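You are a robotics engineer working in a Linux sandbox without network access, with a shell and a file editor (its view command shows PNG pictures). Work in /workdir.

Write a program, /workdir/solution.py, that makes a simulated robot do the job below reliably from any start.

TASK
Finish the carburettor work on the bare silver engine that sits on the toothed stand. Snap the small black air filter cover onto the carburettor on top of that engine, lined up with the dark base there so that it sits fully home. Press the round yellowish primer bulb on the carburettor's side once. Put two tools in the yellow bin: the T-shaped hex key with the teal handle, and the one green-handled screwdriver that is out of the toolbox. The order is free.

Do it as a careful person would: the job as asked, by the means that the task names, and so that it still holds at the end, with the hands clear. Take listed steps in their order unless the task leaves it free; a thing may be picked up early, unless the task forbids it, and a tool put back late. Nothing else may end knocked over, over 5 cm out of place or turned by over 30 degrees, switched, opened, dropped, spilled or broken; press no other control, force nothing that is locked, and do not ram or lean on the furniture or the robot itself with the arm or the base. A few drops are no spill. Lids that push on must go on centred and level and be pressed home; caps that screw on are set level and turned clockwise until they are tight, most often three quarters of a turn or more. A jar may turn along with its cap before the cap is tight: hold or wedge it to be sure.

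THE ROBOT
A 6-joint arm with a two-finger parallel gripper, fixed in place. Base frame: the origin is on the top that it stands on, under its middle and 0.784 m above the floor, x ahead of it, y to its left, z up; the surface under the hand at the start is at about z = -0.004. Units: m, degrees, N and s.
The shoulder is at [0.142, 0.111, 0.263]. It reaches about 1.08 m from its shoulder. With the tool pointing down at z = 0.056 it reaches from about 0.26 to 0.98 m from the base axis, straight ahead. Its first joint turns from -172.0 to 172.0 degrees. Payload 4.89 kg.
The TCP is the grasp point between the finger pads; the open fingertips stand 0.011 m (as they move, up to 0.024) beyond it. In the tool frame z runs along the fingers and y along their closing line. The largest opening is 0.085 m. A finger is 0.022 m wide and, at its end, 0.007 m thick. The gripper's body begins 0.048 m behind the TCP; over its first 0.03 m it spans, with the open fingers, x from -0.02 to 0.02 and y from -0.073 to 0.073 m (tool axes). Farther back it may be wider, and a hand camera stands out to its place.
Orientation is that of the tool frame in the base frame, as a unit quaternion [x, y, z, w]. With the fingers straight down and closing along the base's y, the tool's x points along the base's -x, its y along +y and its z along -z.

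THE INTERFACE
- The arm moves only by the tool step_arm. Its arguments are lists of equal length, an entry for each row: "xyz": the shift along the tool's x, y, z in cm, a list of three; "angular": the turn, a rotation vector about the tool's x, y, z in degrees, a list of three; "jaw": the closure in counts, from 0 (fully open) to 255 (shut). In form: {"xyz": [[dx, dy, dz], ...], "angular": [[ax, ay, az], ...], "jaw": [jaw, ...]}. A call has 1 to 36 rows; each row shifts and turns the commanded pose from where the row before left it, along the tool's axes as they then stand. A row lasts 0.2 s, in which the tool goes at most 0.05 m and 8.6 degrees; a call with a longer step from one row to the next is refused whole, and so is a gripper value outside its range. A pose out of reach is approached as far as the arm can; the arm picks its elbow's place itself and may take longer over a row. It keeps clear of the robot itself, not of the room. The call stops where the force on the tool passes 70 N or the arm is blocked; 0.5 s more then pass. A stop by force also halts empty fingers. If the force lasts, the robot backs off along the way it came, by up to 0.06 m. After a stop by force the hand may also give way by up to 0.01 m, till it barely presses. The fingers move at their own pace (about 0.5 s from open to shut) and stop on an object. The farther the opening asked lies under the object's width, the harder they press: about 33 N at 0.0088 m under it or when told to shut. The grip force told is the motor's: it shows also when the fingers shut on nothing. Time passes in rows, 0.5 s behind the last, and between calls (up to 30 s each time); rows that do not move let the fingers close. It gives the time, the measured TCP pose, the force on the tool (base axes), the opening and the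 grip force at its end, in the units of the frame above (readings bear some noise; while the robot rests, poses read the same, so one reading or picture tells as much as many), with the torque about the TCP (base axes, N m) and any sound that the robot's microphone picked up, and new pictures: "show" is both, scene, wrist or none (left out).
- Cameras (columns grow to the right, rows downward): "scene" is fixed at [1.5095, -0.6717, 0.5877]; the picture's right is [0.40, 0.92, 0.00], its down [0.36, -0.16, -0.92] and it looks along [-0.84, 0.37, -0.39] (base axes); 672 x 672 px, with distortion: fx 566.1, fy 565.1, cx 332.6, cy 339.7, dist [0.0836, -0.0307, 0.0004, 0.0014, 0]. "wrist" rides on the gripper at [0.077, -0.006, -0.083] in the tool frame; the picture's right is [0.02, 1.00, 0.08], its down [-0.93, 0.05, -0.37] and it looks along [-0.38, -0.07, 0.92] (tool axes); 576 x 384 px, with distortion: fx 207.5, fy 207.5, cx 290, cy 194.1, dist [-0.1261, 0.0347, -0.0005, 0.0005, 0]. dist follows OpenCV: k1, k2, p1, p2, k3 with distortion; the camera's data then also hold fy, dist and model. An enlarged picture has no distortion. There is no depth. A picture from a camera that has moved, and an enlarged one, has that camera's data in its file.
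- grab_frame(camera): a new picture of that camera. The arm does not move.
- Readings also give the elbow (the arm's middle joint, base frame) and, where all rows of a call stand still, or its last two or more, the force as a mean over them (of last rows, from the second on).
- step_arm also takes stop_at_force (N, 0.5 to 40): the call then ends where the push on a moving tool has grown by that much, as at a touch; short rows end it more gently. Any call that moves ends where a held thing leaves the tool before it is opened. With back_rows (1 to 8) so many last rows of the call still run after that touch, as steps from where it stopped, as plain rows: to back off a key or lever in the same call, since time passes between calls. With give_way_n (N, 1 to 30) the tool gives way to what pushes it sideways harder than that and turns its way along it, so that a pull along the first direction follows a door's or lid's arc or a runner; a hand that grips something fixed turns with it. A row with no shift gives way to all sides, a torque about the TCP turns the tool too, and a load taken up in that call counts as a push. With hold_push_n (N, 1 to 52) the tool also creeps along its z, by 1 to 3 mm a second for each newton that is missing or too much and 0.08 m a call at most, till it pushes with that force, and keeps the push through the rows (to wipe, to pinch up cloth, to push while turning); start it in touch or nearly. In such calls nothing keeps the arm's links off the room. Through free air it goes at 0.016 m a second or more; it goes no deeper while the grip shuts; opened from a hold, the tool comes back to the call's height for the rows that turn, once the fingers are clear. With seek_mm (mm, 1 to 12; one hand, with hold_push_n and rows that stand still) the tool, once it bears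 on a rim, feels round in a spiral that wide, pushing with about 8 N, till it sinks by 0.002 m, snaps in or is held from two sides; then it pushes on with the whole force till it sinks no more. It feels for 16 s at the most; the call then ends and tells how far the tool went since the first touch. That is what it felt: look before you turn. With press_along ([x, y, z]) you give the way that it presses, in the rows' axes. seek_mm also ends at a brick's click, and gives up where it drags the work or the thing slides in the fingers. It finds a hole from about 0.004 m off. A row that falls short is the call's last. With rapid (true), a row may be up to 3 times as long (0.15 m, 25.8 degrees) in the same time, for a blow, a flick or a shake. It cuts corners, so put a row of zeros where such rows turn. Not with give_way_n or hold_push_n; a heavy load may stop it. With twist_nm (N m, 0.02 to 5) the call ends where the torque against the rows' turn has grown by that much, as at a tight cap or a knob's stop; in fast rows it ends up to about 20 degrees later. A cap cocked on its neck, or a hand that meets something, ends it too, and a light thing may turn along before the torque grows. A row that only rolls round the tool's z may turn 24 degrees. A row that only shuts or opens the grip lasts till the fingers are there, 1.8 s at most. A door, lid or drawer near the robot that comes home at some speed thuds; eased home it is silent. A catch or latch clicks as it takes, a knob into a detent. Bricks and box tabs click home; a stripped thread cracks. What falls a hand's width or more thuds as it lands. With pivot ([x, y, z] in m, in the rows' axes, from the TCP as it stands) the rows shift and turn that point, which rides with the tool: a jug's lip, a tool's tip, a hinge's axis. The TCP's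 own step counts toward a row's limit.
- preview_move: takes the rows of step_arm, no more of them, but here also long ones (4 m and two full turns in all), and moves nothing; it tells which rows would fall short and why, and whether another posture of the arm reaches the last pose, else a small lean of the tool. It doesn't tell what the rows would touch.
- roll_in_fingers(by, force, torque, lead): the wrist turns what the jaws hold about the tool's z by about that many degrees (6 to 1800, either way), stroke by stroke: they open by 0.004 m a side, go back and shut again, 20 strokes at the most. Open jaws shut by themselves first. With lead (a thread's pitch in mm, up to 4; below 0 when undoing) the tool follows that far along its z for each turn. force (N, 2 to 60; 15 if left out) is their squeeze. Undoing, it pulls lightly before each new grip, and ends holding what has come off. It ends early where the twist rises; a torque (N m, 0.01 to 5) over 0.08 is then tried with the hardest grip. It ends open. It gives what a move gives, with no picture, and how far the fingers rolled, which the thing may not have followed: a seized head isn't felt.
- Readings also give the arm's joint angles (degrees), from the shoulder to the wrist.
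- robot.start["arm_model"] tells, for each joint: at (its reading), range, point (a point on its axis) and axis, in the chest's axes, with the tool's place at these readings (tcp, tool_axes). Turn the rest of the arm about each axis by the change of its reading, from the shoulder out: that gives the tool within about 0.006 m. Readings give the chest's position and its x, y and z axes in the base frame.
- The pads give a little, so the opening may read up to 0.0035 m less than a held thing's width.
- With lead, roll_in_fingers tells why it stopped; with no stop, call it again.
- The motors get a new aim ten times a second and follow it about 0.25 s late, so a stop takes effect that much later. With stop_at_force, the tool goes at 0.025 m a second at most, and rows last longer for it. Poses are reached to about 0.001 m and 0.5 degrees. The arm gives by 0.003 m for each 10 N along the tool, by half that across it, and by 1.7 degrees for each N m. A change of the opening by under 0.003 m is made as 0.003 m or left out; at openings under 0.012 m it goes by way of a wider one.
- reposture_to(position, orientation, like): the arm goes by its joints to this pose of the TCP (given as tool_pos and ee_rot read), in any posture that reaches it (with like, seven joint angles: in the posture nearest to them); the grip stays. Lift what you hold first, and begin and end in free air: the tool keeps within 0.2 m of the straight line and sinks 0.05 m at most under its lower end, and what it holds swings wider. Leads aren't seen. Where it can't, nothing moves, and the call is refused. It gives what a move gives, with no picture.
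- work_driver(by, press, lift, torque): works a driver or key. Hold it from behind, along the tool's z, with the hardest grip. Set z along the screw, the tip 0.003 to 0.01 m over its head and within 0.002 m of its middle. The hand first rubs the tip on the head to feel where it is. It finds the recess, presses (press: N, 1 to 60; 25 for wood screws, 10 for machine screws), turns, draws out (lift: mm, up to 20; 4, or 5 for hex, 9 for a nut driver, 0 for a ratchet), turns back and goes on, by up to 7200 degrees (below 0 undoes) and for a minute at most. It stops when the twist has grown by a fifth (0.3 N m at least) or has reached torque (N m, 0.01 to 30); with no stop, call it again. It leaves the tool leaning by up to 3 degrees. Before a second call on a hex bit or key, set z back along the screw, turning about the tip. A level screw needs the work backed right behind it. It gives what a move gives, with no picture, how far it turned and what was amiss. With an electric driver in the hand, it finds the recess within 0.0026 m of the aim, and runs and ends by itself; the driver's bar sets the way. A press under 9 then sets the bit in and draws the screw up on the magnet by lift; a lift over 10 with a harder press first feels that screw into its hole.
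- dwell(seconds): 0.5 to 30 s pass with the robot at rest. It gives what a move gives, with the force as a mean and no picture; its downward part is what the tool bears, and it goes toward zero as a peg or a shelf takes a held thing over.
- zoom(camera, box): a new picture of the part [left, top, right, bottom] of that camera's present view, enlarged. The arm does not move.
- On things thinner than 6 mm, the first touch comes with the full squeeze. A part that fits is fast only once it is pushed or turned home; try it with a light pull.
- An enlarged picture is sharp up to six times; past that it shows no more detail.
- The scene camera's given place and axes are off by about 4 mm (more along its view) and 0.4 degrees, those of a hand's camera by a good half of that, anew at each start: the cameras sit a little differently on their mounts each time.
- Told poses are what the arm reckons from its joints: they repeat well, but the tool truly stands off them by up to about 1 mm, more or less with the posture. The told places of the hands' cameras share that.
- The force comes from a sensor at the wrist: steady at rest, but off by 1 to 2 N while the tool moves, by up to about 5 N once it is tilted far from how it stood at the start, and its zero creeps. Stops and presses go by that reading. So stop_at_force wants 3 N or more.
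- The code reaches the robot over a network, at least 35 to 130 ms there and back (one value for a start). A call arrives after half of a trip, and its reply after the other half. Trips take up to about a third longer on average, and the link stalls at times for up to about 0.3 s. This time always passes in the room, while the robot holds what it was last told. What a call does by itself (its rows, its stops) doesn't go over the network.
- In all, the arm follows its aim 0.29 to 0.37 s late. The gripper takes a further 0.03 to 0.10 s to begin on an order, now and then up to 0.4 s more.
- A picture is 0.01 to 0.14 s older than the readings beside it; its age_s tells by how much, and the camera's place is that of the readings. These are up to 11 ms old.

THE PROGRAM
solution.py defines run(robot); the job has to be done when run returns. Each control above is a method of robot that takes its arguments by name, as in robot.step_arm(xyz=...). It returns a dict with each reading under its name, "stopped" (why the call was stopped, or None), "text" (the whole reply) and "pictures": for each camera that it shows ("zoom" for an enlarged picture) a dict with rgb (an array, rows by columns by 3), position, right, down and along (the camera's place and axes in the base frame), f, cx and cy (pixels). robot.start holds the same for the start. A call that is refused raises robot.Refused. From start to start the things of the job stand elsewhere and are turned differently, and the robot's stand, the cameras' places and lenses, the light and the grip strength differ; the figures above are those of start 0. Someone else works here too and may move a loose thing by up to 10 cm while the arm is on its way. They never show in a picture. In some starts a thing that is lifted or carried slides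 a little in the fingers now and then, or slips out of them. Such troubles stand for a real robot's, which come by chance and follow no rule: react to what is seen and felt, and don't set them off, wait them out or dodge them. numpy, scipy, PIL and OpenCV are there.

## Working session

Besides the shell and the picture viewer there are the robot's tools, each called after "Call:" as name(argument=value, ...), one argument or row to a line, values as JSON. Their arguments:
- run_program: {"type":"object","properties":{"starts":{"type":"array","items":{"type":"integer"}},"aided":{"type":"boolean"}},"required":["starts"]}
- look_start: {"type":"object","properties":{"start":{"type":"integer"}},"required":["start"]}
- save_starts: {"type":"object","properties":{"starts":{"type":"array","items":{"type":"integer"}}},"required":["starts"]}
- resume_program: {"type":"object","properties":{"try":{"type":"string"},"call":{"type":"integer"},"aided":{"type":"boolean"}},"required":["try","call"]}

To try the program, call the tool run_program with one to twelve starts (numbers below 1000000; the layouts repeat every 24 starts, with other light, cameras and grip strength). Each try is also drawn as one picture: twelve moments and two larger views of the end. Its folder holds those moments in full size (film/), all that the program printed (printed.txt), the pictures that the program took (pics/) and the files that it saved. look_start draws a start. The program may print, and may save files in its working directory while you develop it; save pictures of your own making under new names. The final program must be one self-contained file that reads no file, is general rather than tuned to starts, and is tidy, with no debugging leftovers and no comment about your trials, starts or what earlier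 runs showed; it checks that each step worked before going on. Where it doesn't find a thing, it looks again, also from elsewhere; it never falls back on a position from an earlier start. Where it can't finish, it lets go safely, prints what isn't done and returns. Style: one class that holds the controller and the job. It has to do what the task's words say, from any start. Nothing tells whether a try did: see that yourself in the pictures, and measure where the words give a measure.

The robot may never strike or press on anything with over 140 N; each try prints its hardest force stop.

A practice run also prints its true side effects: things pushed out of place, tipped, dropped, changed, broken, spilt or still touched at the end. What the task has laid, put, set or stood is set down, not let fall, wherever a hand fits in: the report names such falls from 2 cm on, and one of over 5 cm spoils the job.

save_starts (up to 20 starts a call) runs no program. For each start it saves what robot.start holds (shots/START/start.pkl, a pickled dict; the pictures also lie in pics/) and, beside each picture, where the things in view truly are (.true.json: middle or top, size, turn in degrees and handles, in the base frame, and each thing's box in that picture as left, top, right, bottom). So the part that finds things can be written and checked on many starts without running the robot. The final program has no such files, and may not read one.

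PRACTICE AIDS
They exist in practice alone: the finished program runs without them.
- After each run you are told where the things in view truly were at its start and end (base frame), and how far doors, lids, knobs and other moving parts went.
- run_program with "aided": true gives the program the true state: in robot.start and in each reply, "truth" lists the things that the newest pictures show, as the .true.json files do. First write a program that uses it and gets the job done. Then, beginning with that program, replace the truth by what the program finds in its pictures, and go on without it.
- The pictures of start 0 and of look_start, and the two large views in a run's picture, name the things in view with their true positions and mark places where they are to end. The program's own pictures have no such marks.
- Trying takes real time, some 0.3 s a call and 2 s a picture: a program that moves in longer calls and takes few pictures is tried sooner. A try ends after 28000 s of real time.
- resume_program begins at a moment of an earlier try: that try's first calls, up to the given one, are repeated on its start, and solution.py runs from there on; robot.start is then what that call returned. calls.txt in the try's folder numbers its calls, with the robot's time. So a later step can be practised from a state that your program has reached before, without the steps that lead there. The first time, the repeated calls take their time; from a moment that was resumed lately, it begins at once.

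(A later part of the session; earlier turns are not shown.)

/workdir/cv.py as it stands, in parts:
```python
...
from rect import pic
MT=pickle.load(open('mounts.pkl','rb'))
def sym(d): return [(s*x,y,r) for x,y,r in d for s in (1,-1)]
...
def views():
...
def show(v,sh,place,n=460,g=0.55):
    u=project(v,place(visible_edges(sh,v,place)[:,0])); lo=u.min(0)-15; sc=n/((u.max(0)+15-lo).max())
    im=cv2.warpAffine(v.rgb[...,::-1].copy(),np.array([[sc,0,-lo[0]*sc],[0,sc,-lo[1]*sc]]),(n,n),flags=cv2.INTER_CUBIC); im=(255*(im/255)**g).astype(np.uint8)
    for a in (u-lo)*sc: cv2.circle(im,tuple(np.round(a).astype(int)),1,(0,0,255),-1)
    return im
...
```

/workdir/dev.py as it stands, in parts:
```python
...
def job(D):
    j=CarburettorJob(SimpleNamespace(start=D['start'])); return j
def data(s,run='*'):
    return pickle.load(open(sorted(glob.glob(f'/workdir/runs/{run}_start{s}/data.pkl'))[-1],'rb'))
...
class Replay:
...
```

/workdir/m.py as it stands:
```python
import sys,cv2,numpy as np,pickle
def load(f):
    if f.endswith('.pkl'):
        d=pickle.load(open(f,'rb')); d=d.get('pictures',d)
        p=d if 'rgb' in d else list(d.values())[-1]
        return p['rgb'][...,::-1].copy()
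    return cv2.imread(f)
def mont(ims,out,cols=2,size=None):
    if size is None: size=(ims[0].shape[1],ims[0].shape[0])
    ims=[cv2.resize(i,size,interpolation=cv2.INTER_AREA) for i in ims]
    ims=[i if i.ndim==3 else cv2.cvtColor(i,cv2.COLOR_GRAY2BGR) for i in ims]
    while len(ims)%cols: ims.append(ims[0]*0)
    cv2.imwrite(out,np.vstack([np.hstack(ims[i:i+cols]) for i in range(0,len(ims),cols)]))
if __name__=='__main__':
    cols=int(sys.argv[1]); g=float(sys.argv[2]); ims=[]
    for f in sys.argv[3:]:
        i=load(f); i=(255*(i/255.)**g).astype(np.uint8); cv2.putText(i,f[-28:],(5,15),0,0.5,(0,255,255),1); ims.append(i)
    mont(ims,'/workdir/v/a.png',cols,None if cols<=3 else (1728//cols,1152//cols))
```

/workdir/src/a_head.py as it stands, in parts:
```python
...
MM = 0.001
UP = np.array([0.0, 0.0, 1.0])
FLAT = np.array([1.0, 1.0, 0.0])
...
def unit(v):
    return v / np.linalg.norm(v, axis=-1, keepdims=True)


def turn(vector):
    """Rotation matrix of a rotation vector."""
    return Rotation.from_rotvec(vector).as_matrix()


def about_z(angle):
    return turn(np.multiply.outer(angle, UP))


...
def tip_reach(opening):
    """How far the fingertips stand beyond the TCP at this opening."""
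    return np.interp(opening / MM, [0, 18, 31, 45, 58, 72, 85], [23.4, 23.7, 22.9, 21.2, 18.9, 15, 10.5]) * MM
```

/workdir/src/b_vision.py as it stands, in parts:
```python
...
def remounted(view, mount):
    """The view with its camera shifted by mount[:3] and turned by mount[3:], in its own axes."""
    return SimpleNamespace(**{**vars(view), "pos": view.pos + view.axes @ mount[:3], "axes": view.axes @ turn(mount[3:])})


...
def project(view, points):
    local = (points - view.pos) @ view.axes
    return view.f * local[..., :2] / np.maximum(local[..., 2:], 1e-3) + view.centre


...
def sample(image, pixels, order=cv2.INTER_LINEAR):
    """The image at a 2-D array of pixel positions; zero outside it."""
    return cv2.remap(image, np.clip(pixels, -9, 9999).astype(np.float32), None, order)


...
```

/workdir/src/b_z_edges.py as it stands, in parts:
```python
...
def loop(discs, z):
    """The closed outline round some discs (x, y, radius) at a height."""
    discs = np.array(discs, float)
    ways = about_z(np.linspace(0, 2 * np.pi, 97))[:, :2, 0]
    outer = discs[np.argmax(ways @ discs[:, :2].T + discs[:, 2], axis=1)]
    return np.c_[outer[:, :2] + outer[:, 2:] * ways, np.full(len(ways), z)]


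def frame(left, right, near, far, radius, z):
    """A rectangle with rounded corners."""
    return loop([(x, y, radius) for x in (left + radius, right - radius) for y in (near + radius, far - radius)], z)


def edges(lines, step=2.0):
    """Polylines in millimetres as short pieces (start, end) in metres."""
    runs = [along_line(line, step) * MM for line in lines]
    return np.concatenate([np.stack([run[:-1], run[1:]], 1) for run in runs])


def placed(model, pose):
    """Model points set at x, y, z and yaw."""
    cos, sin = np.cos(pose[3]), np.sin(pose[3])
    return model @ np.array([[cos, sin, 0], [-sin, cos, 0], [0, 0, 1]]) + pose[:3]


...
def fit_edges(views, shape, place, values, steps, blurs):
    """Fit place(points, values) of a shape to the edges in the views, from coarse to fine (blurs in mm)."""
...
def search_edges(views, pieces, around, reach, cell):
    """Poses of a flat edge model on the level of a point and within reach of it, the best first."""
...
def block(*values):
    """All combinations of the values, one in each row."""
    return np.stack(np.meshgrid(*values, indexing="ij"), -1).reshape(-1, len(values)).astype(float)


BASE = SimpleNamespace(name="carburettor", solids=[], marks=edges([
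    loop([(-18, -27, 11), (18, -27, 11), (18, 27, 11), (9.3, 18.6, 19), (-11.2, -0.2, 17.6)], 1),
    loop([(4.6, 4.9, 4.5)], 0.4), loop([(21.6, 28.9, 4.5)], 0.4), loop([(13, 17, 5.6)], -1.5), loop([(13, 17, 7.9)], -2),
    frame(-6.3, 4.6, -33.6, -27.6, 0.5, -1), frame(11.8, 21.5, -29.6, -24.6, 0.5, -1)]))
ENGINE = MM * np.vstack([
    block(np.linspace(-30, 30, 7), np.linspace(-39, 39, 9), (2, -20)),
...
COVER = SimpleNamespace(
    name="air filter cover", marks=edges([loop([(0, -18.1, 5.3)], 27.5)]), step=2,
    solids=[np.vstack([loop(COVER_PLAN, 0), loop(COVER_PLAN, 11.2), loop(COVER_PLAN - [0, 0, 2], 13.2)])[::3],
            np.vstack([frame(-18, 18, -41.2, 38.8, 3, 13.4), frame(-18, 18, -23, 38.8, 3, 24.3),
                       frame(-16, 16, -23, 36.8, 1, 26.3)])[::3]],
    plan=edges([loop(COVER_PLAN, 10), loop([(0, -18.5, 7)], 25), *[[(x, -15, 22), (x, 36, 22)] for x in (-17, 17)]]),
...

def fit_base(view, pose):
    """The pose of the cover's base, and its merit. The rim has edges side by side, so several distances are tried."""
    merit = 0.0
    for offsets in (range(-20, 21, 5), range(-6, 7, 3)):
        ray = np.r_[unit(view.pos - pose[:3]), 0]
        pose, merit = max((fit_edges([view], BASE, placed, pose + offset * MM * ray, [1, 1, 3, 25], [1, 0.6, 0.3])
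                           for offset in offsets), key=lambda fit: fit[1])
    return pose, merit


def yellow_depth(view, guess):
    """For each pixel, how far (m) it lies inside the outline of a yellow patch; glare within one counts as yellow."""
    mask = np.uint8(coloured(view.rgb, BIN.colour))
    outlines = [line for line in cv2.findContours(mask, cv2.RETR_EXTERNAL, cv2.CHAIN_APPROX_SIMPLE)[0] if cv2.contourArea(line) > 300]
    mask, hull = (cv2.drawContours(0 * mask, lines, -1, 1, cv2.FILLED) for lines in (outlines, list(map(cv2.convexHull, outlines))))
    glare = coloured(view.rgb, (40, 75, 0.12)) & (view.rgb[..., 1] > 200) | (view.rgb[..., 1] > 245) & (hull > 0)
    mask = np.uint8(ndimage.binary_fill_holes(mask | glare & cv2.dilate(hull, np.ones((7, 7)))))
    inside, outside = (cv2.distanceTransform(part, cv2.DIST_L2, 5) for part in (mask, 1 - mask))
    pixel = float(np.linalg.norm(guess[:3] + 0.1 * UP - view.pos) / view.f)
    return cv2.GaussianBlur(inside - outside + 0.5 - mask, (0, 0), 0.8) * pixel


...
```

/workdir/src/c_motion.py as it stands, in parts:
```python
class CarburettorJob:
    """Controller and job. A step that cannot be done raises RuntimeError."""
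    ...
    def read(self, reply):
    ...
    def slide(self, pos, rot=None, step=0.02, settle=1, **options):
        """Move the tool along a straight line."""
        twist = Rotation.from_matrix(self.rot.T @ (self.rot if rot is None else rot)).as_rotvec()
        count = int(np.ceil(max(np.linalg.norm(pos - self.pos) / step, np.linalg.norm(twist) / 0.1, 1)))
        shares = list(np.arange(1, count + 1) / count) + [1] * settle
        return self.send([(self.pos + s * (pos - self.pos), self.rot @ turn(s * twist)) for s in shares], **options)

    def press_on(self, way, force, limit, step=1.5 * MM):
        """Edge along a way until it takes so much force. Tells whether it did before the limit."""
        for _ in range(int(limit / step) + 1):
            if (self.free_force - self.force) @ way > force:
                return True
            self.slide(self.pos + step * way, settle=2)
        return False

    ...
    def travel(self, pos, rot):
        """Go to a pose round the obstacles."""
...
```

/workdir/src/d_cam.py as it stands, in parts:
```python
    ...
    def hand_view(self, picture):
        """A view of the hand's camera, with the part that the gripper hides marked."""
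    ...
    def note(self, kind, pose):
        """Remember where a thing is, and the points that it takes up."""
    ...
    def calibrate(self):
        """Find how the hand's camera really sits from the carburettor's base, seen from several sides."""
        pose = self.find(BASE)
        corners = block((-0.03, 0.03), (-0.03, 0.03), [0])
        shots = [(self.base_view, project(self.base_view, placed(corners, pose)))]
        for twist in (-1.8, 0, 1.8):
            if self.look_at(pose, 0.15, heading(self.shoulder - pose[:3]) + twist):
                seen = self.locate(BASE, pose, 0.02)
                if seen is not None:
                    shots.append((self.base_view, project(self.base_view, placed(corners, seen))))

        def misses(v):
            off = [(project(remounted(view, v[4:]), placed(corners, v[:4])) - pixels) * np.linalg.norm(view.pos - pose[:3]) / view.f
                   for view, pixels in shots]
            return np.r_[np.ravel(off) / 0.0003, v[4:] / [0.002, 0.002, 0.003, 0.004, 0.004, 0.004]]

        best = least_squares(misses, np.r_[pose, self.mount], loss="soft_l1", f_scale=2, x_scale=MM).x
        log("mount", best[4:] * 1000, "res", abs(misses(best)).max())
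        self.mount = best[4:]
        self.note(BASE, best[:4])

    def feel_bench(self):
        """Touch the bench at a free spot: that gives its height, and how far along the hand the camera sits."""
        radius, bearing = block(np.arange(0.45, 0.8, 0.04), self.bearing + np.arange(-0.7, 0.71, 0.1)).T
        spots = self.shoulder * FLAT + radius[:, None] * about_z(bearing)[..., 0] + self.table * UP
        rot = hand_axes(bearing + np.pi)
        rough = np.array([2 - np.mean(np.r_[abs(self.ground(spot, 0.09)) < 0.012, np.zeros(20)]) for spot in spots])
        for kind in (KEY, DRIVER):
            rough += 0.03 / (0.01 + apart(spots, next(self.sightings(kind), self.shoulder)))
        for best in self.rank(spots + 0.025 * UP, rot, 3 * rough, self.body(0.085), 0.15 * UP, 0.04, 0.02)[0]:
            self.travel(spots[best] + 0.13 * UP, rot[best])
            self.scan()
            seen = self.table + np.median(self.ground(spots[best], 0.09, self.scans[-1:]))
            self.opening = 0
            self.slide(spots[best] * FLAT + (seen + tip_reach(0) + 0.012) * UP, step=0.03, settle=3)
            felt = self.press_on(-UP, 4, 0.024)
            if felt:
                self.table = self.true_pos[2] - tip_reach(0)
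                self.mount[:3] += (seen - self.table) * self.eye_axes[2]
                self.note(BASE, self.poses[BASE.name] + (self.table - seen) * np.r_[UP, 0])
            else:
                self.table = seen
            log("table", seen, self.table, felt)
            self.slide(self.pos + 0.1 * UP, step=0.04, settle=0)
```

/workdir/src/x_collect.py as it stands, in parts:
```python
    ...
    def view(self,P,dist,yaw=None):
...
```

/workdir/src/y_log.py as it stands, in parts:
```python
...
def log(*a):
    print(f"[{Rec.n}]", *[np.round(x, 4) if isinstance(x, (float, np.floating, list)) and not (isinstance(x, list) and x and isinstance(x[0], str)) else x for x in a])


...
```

View /workdir/runs/016_start18/film.png

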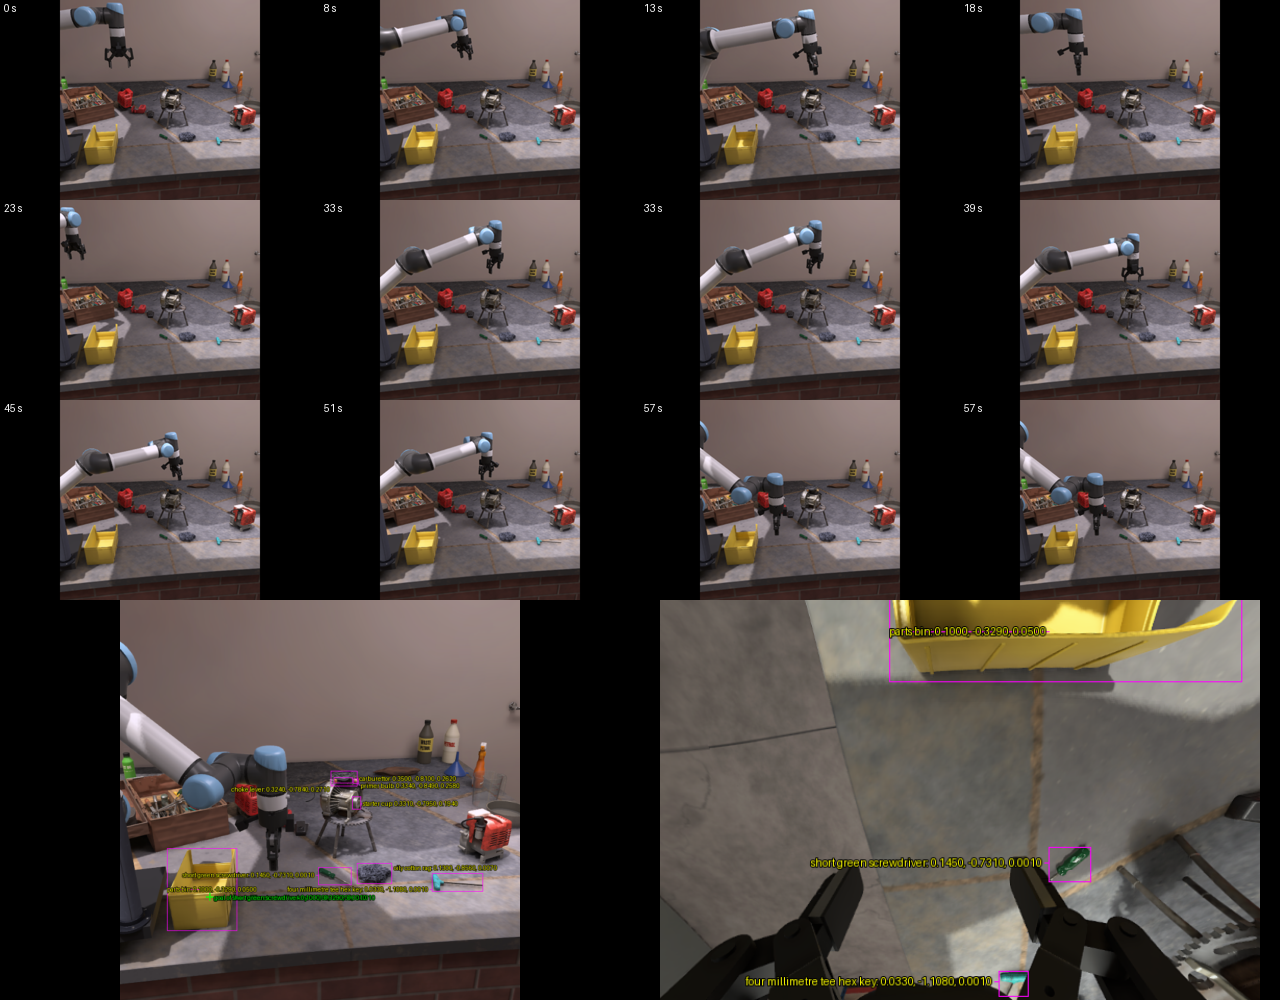

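```bash
cd /workdir && cat >> dev.py <<'EOF'
def state_at(R,j,n):
    """set the job's readings as they were at call n; returns that reply"""
    for c in R.calls[:n]:
        if 'tool_pos' in c[2]: last=c[2]
    j.read(last); j.pos,j.rot=j.true_pos,j.true_rot
    return R.calls[n-1][2]
def tr(r,name):
    for t in r.get('truth') or []:
        if t['name']==name: return t
EOF
cat > t.py <<'EOF'
from dev import *
from cv import show
R=Replay(0); j=CarburettorJob(R)
r=state_at(R,j,33); v=j.hand_view(r['pictures']['zoom'])
p=np.array([ 0.4492,-0.267,0.2825,0.84]); ray=np.r_[unit(v.pos-p[:3]),0]
F=[]
for d in (-6,-3,0):
  for dx,dy in ((0,0),(1,0),(-1,0),(0,1),(0,-1)):
    f=fit_edges([v],BASE,placed,p+d*MM*ray+[dx*MM,dy*MM,0,0],[1,1,3,25],[1,0.6,0.3]); g=fit_edges([v],BASE,placed,p+d*MM*ray+[dx*MM,dy*MM,0,0],[1,1,3,25],[0.5,0.3]); F+=[f,g]; print(d,dx,dy,f,g)
b=max(F,key=lambda f:f[1])[0]
mont([show(v,BASE,lambda a:placed(a,q),600) for q in (p,b)],'v/a.png',2)
EOF
python t.py
```

```text
-6 0 0 (array([ 0.4492, -0.267 ,  0.2824,  0.8389]), np.float64(1.0554897981197402)) (array([ 0.4509, -0.2674,  0.2789,  0.8398]), np.float64(1.3249735517493766))
-6 1 0 (array([ 0.4492, -0.267 ,  0.2825,  0.8395]), np.float64(1.0562160354741128)) (array([ 0.4509, -0.2674,  0.2789,  0.8398]), np.float64(1.3249532904980401))
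-6 -1 0 (array([ 0.4494, -0.2687,  0.2796,  0.8447]), np.float64(0.9155648131095174)) (array([ 0.4487, -0.2673,  0.2771,  0.8336]), np.float64(0.7901146350169914))
-6 0 1 (array([ 0.4492, -0.267 ,  0.2825,  0.8401]), np.float64(1.0558701617695105)) (array([ 0.4511, -0.2668,  0.2744,  0.8305]), np.float64(0.943178499625536))
-6 0 -1 (array([ 0.4494, -0.2687,  0.2796,  0.8448]), np.float64(0.9148023632013204)) (array([ 0.4494, -0.2687,  0.2796,  0.8447]), np.float64(0.9150548760226869))
-3 0 0 (array([ 0.4492, -0.267 ,  0.2825,  0.8388]), np.float64(1.0559162069865826)) (array([ 0.4509, -0.2674,  0.2788,  0.8395]), np.float64(1.3247691556447376))
-3 1 0 (array([ 0.4493, -0.267 ,  0.2825,  0.8398]), np.float64(1.055817529752339)) (array([ 0.4509, -0.2674,  0.2789,  0.84  ]), np.float64(1.324924847757933))
-3 -1 0 (array([ 0.4492, -0.267 ,  0.2825,  0.8394]), np.float64(1.055976070631448)) (array([ 0.4494, -0.2687,  0.2796,  0.8449]), np.float64(0.9150177301360137))
-3 0 1 (array([ 0.4492, -0.267 ,  0.2825,  0.8397]), np.float64(1.056373016952941)) (array([ 0.4492, -0.267 ,  0.2825,  0.8391]), np.float64(1.0556295097245127))
-3 0 -1 (array([ 0.4492, -0.267 ,  0.2825,  0.8396]), np.float64(1.0563590453642322)) (array([ 0.4494, -0.2687,  0.2795,  0.8448]), np.float64(0.9151296431489849))
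0 0 0 (array([ 0.4492, -0.267 ,  0.2825,  0.84  ]), np.float64(1.0560720439205746)) (array([ 0.4493, -0.267 ,  0.2825,  0.8396]), np.float64(1.0558658524982523))
0 1 0 (array([ 0.4492, -0.267 ,  0.2825,  0.8399]), np.float64(1.0561669650541243)) (array([ 0.4492, -0.267 ,  0.2825,  0.8404]), np.float64(1.0560264273301088))
0 -1 0 (array([ 0.4492, -0.267 ,  0.2825,  0.8393]), np.float64(1.0560453244066144)) (array([ 0.4492, -0.267 ,  0.2825,  0.8399]), np.float64(1.056243516009427))
0 0 1 (array([ 0.4492, -0.267 ,  0.2826,  0.8388]), np.float64(1.0553615277248185)) (array([ 0.4492, -0.267 ,  0.2825,  0.8397]), np.float64(1.0563449968927487))
0 0 -1 (array([ 0.4492, -0.267 ,  0.2826,  0.8381]), np.float64(1.0552933639179607)) (array([ 0.4492, -0.267 ,  0.2825,  0.8393]), np.float64(1.0555191699259514))
```

View /workdir/v/a.png

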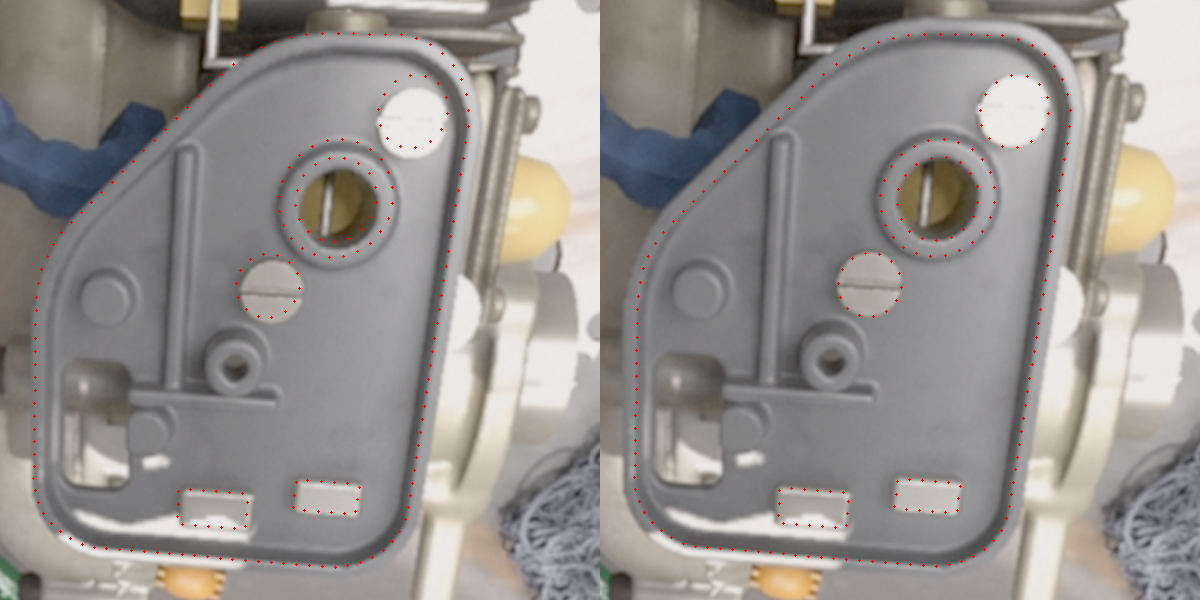

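```bash
cd /workdir && cat > t.py <<'EOF'
from dev import *
V=pickle.load(open('v/b.pkl','rb'))
MT=pickle.load(open('mounts.pkl','rb'))
L=[(v,np.r_[s[:2],0.281]) for v,s,p in V]
for s in MT:
    D=data(s); j=job(D)
    for p in D['plate']:
        c=p['truth']['carburettor']; L.append((j.hand_view(p),np.r_[c['centre'][:2],c['centre'][2]+0.018]))
for s,ns in ((0,(29,31,33,35,71)),(13,(29,31,33,35,73)),(18,(29,31,33,35)),(16,(82,))):
    R=Replay(s,'016'); j=CarburettorJob(R)
    for n in ns:
        r=state_at(R,j,n); c=tr(r,'carburettor'); L.append((j.hand_view(r['pictures']['zoom']),np.r_[c['centre'][:2],c['centre'][2]+0.018]))
IN=SimpleNamespace(solids=[],marks=edges([loop([(4.6, 4.9, 4.5)], 0.4), loop([(21.6, 28.9, 4.5)], 0.4), loop([(13, 17, 5.6)], -1.5),frame(-6.3, 4.6, -33.6, -27.6, 0.5, -1), frame(11.8, 21.5, -29.6, -24.6, 0.5, -1)]))
def fb(view,pose):
    ray = np.r_[unit(view.pos - pose[:3]), 0]
    rough=[fit_edges([view], IN, placed, pose + offset * MM * ray, [1, 1, 3, 25], [1.2, 0.5])[0] for offset in range(-20,21,10)]
    return max((fit_edges([view], BASE, placed, p, [1, 1, 3, 25], [0.35]) for p in rough),key=lambda f:f[1])
rng=np.random.default_rng(0)
o=[]
for v,s in L:
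    F=[]
    for k in range(3):
        g=search_edges([v],BASE.marks,s+rng.uniform(-1,1,3)*[0.005,0.005,0.014],0.02,0.001)[0]
        F.append(fb(v,g))
    F.append(fit_edges([v],BASE,placed,fit_base(v,g)[0],[1,1,3,25],[0.35]))
    b=max(F,key=lambda f:f[1]); e=[round(float(np.linalg.norm((f[0]-b[0])[:3])*1000),1) for f in F]; o.append(b[1])
    if max(e)>0.5: print(e,[round(float(f[1]),2) for f in F])
print(len(L),np.percentile(o,[0,10,50,100]))
EOF
time python t.py
```

```text
[0.0, 0.0, 0.0, 3.8] [1.34, 1.34, 1.34, 1.06]
[0.0, 0.0, 0.0, 4.6] [1.27, 1.27, 1.27, 1.1]
[0.0, 0.0, 0.0, 5.9] [1.23, 1.23, 1.23, 1.04]
[0.0, 0.0, 0.0, 4.3] [1.35, 1.35, 1.35, 1.1]
[0.0, 0.0, 0.0, 6.5] [1.12, 1.13, 1.12, 0.96]
[0.0, 0.1, 0.0, 1.3] [1.13, 1.13, 1.13, 1.13]
[0.0, 0.0, 0.0, 4.0] [1.33, 1.33, 1.33, 1.09]
75 [1.125  1.2348 1.4093 1.5618]
real	3m36.896s
user	3m18.422s
sys	0m18.716s
```

```bash
cd /workdir && python - <<'EOF'
p='src/b_z_edges.py'; s=open(p).read()
a=s.index('BASE = SimpleNamespace('); b=s.index('ENGINE = MM')
s=s[:a]+'''SCREWS_AND_HOLES = SimpleNamespace(solids=[], marks=edges([
    loop([(4.6, 4.9, 4.5)], 0.4), loop([(21.6, 28.9, 4.5)], 0.4), loop([(13, 17, 5.6)], -1.5),
    frame(-6.3, 4.6, -33.6, -27.6, 0.5, -1), frame(11.8, 21.5, -29.6, -24.6, 0.5, -1)]))
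BASE = SimpleNamespace(name="carburettor", height=288 * MM, solids=[], marks=np.concatenate([SCREWS_AND_HOLES.marks, edges([
    loop([(-18, -27, 11), (18, -27, 11), (18, 27, 11), (9.3, 18.6, 19), (-11.2, -0.2, 17.6)], 1), loop([(13, 17, 7.9)], -2)])]))
'''+s[b:]
a=s.index('def fit_base('); b=s.index('def yellow_depth')
s=s[:a]+'''def fit_base(view, guess):
    """The pose of the cover's base, and its merit. The rim comes in last, since it has several edges side by side."""
    ray = np.r_[unit(view.pos - guess[:3]), 0]
    rough = [fit_edges([view], SCREWS_AND_HOLES, placed, guess + nearer * MM * ray, [1, 1, 3, 25], [1.2, 0.5])[0]
             for nearer in range(-20, 21, 10)]
    return max((fit_edges([view], BASE, placed, pose, [1, 1, 3, 25], [0.35]) for pose in rough), key=lambda fit: fit[1])


'''+s[b:]
open(p,'w').write(s)
p='src/d_cam.py'; s=open(p).read()
a=s.index('            self.travel(spots[best] + 0.13 * UP, rot[best])')
s=s[:a]+'''            seen = self.poses[BASE.name][2] - BASE.height
            self.travel(spots[best] + 0.1 * UP, rot[best])
            self.opening = 0
            self.slide(spots[best] * FLAT + (seen + tip_reach(0) + 0.012) * UP, settle=3)
            if self.press_on(-UP, 3, 0.024, 2 * MM):
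                self.table = self.true_pos[2] - tip_reach(0)
                self.mount[:3] += (seen - self.table) * self.eye_axes[2]
                self.note(BASE, self.poses[BASE.name] + (self.table - seen) * np.r_[UP, 0])
            log("table", seen, self.table)
            self.slide(self.pos + 0.1 * UP, step=0.04, settle=0)
'''
open(p,'w').write(s)
EOF
cat >> dev.py <<'EOF'
def recal(R,j,ns,table):
    corners = block((-0.03, 0.03), (-0.03, 0.03), [0]); shots=[]; j.mount=np.zeros(6)
    for n in ns:
        r=state_at(R,j,n); c=tr(r,'carburettor'); v=j.hand_view(r['pictures']['zoom'])
        pose=fit_base(v,search_edges([v],BASE.marks,np.r_[c['centre'][:2],c['centre'][2]+0.018],0.02,0.001)[0])[0]
        shots.append((v,project(v,placed(corners,pose))))
    def misses(v):
        off = [(project(remounted(view, v[4:]), placed(corners, v[:4])) - pixels) * np.linalg.norm(view.pos - pose[:3]) / view.f for view, pixels in shots]
        return np.r_[np.ravel(off) / 0.0003, v[4:] / [0.002, 0.002, 0.003, 0.004, 0.004, 0.004]]
    best = least_squares(misses, np.r_[pose, j.mount], loss="soft_l1", f_scale=2, x_scale=MM).x
    j.mount=best[4:]; d=best[2]-BASE.height-table; j.mount[:3]+=d*j.eye_axes[2]; j.table=table
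    print('mount',j.mount*1000,abs(misses(best)[:-6]).max(),d)
EOF
cat > t.py <<'EOF'
from dev import *
from cv import show
ims=[]
for s,ns,table,zs,nb in ((16,(37,39,41,43),-0.0059,(72,77,79,83,88),82),(13,(29,31,33,35),-0.0042,(63,68,70,74,79),73),(0,(29,31,33,35),-0.0042,(61,66,68,72,77),71)):
    R=Replay(s,'016'); j=CarburettorJob(R); recal(R,j,ns,table)
    r=state_at(R,j,nb); c=tr(r,'carburettor'); v=j.hand_view(r['pictures']['zoom'])
    B=fit_base(v,search_edges([v],BASE.marks,np.r_[c['centre'][:2],c['centre'][2]+0.018],0.02,0.001)[0])[0]
    print('base rel carb',(B[:3]-c['centre'])@about_z(B[3])*1000)
    for n in zs:
        r=state_at(R,j,n); c=tr(r,'air filter cover'); v=j.hand_view(r['pictures']['zoom'])
        T=np.r_[c['centre'][:2],c['centre'][2]-0.0135,np.radians(c['yaw'])]
        if n==zs[0]:
            x,m=fit_edges([v],COVER,lambda q,x:placed(q,np.insert(x,2,table)),T[[0,1,3]],[1,1,20],[1.2,0.6]); P=np.insert(x,2,table)
            print('bench',(P-T)[:3]@about_z(T[3])*1000,m); continue
        if n==zs[1]: hp=(P[:3]-j.true_pos)@j.true_rot; hr=j.true_rot.T@about_z(P[3])
        pl=lambda q,x: j.true_pos+(hp+(x[:3]+q@turn(x[3:]).T)@hr.T)@j.true_rot.T
        t=time.time(); x,m=fit_edges([v],COVER,pl,np.zeros(6),[1,1,1,20,20,20],[1.2,0.6,0.35])
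        x4,m4=fit_edges([v],COVER,lambda q,y:pl(q,np.r_[y[:2],0,0,0,y[2]]),np.zeros(3),[1,1,20],[1.2,0.6,0.35])
        print(n,'truth',(((T[:3]-j.true_pos)@j.true_rot-hp)@hr*1000).round(1),'fit',(x*1000).round(1),round(m,2),(x4*1000).round(1),round(m4,2),round(time.time()-t,1))
        ims.append(show(v,COVER,lambda q:pl(q,x),430))
mont(ims,'v/a.png',4)
EOF
time python t.py
```

```text
mount [-1.4722 -0.3601 -1.2154  1.6137 -1.4134  0.5589] 0.781882792963223 -0.00047377632616759074
base rel carb [-4.5244 -4.8767 18.9818]
bench [ 0.2867 -1.138   0.6   ] 1.3960088828988375
77 truth [-1.3  1.2 -0.6] fit [-1.3 -1.2  1.2 10.7 28.5  4.6] 1.01 [-1.  -2.6 -6.1] 0.99 0.3
79 truth [-1.9  1.9 -0.3] fit [ -1.3  -1.1   0.9 -11.2  19.    1.2] 1.16 [-1.3 -2.7  5. ] 0.92 0.2
83 truth [-1.5  1.2  0.3] fit [ -2.4   2.2   0.5  20.8 112.2 -18.7] 0.96 [-2.1  1.7 -4.4] 0.86 0.2
88 truth [-1.5  1.6 -0.4] fit [ -1.4   1.7   2.2 -38.4  46.6   3.7] 1.05 [-1.7  1.3  5.6] 0.8 0.3
mount [-2.4944 -0.7774  4.6009  1.5187 -0.1735 -1.2191] 0.7939754720552079 -0.00033649235098746465
base rel carb [-4.0265 -3.9843 20.2416]
bench [ 1.0876 -1.7708  1.3   ] 1.3944228717426124
68 truth [-0.1  1.9 -1.3] fit [  0.8  -1.9  -0.7  28.1 -22.9  11. ] 1.1 [ 0.6  0.1 -8.6] 0.93 0.2
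70 truth [ 0.1  1.9 -1.9] fit [  1.1  -1.7  -0.9  29.8 -16.6   5.4] 1.03 [ 0.9  0.7 -1.1] 1.03 0.3
74 truth [ 4.3  4.5 -0.2] fit [  0.7   1.9   0.9  10.3 -16.1   6.1] 1.06 [0.4 0.1 6. ] 0.79 0.3
79 truth [ 0.8  2.6 -1.6] fit [  0.8  -1.7  -1.   39.4 -17.    8.6] 1.18 [ 0.6 -2.   0.6] 1.03 0.3
mount [-0.6737 -1.6329 -5.9092  1.7536 -0.0525  0.2915] 5.209518739412563 -0.0038254886954659324
base rel carb [-4.4432 -4.0802 18.3858]
bench [ 0.1818 -0.9929  0.3   ] 1.4242789128403632
66 truth [-0.2  1.  -0.3] fit [ -0.7   1.1   1.7 -47.8   6.5  -3.8] 1.03 [ 0.1  3.5 16.2] 0.69 0.2
68 truth [-0.5  1.  -0.4] fit [  0.    1.6   1.9 -45.4   1.6 -20.3] 1.08 [  0.1  -1.3 -18.7] 0.95 0.2
72 truth [ 0.2  2.2 -0.1] fit [  0.    2.    1.9 -37.7   1.7 -16.1] 0.94 [0.6 1.7 4.6] 0.72 0.2
77 truth [0.2 2.2 0.2] fit [  0.    1.4   1.6 -32.6  -2.3 -12.8] 1.01 [ 0.2 -0.9 -8.5] 0.95 0.2
real	0m13.701s
user	0m12.665s
sys	0m1.116s
```

View /workdir/v/a.png

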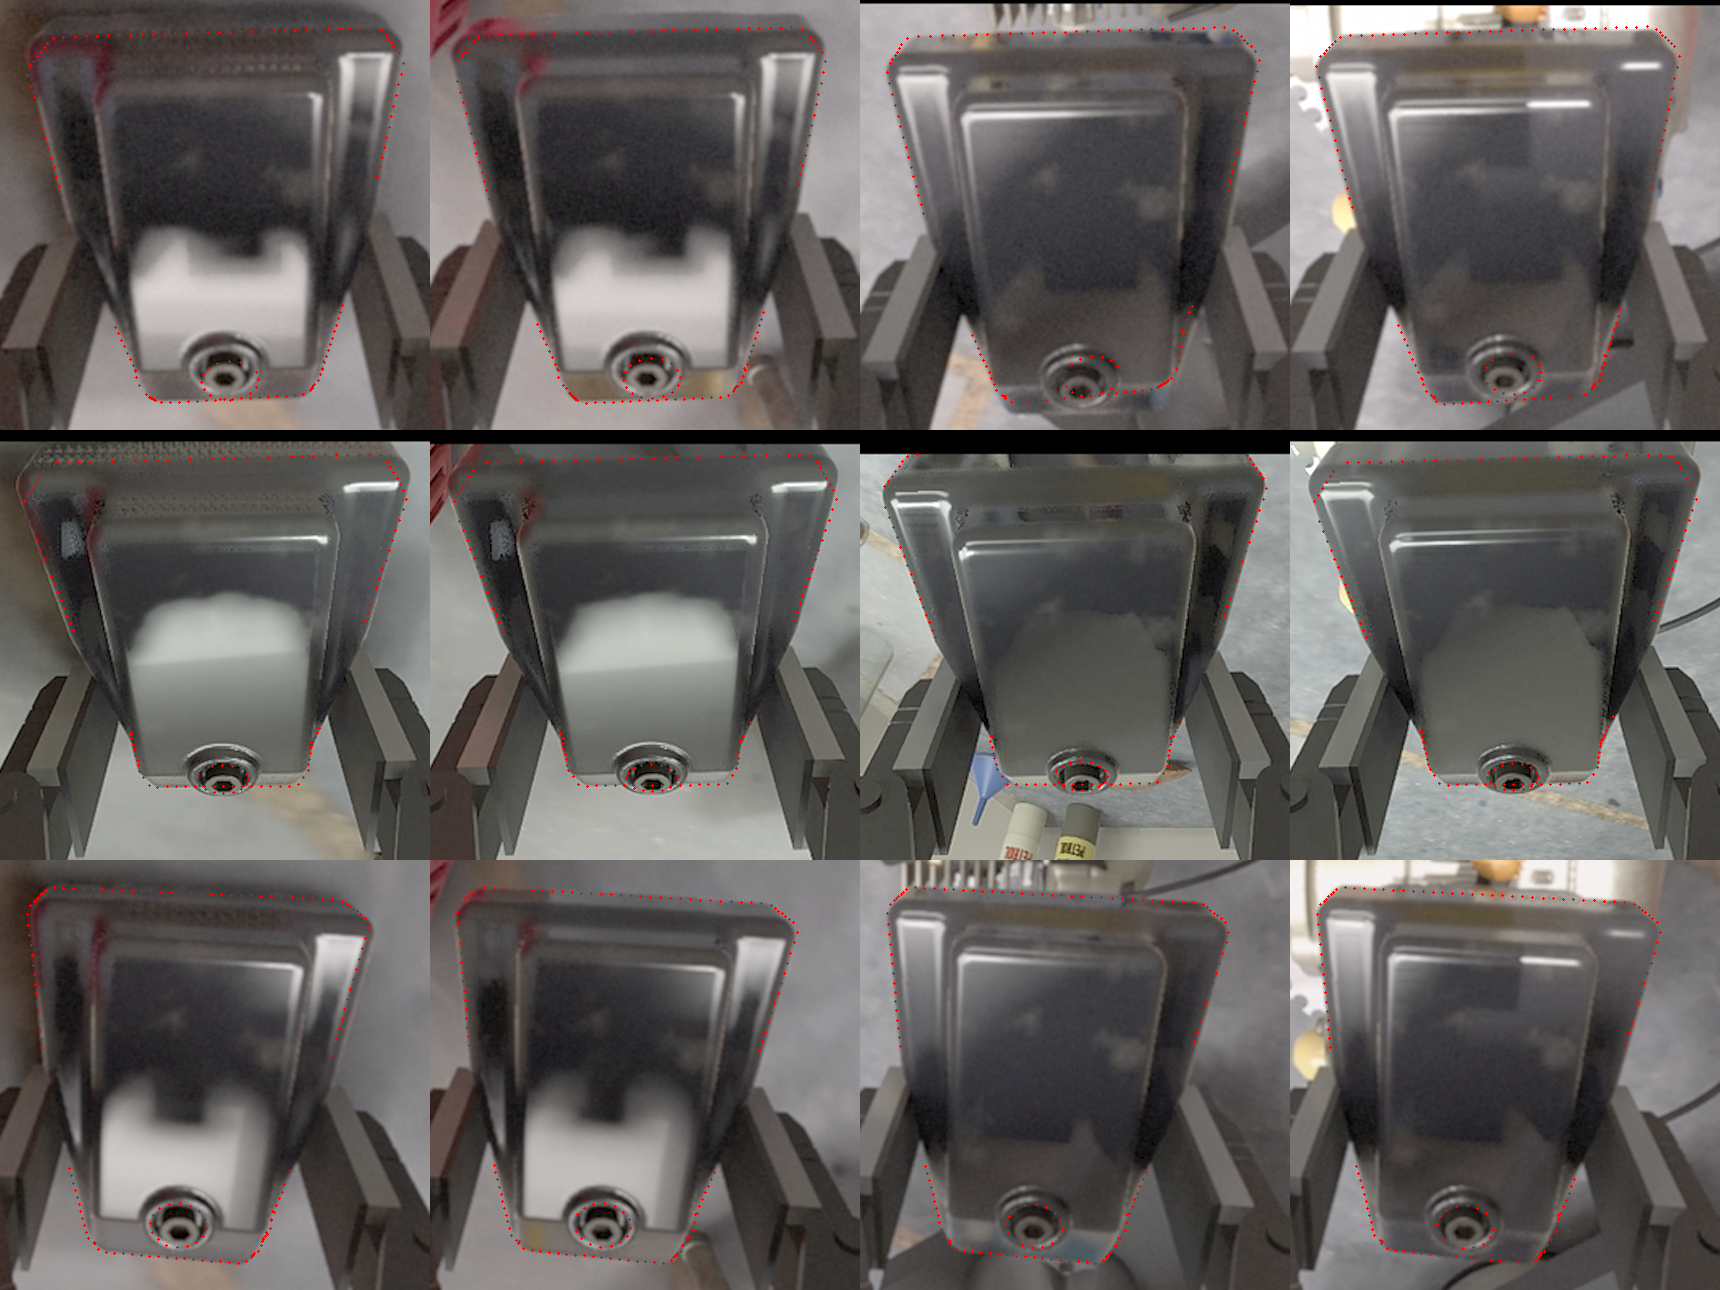

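```bash
cd /workdir && cat > t.py <<'EOF'
from dev import *
import dev
from cv import views
G=[]
for s,ns,table,zs in ((16,(37,39,41,43),-0.0059,(70,72,77,79,88,112)),(13,(29,31,33,35),-0.0042,(61,63,68,70,79,104)),(0,(29,31,33,35),-0.0042,(59,61,66,68,77,101))):
    R=Replay(s,'016'); j=CarburettorJob(R)
    if s==0:
        for n in ns:
            r=state_at(R,j,n); c=tr(r,'carburettor'); v=j.hand_view(r['pictures']['zoom'])
            g=search_edges([v],BASE.marks,np.r_[c['centre'][:2],c['centre'][2]+0.018],0.02,0.001)[0]; print(g,fit_base(v,g),r['pictures']['zoom'].get('age_s'))
    recal(R,j,ns,table)
    for n in zs:
        r=state_at(R,j,n); c=tr(r,'air filter cover'); v=j.hand_view(r['pictures']['zoom'])
        G.append((v,np.r_[c['centre'][:2],(c['centre'][2]+sum(c['foot_top_z']))/3-0.0135,np.radians(c['yaw'])]))
for s,V,b in views():
    G+=[(v,b) for v in V[:1]]
pickle.dump(G,open('v/cov.pkl','wb'))
ims=[]
for v,T in G:
    g=np.dstack([*np.mgrid[-110:110,-110:110][::-1],np.zeros((220,220))])*0.00011+[0,-0.018,0.027]
    im=sample(v.rgb,project(v,placed(g,T)),cv2.INTER_CUBIC)[...,::-1]; im=(255*(im/255)**0.6).astype(np.uint8).copy(); cv2.circle(im,(110,110),2,(0,0,255),-1); ims.append(im)
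mont(ims[:30],'v/a.png',6)
EOF
time python t.py
```

```text
mount [-1.4722 -0.3601 -1.2154  1.6137 -1.4134  0.5589] 0.781882792963223 -0.00047377632616759074
mount [-2.4944 -0.7774  4.6009  1.5187 -0.1735 -1.2191] 0.7939754720552079 -0.00033649235098746465
[ 0.45   -0.267   0.283   0.8378] (array([ 0.451 , -0.2676,  0.279 ,  0.841 ]), np.float64(1.186240788457753)) 0.017
[ 0.445  -0.268   0.283   0.8378] (array([ 0.4447, -0.2681,  0.279 ,  0.8379]), np.float64(1.483127535967179)) 0.024
[ 0.45   -0.267   0.283   0.8378] (array([ 0.4509, -0.2674,  0.2788,  0.8399]), np.float64(1.329767292473401)) 0.03
[ 0.449  -0.263   0.283   0.8378] (array([ 0.4493, -0.2617,  0.2791,  0.8368]), np.float64(1.3504943955669422)) 0.041
mount [-0.6737 -1.6329 -5.9092  1.7536 -0.0525  0.2915] 5.209518739412563 -0.0038254886954659324
real	0m9.693s
user	0m9.299s
sys	0m0.659s
```

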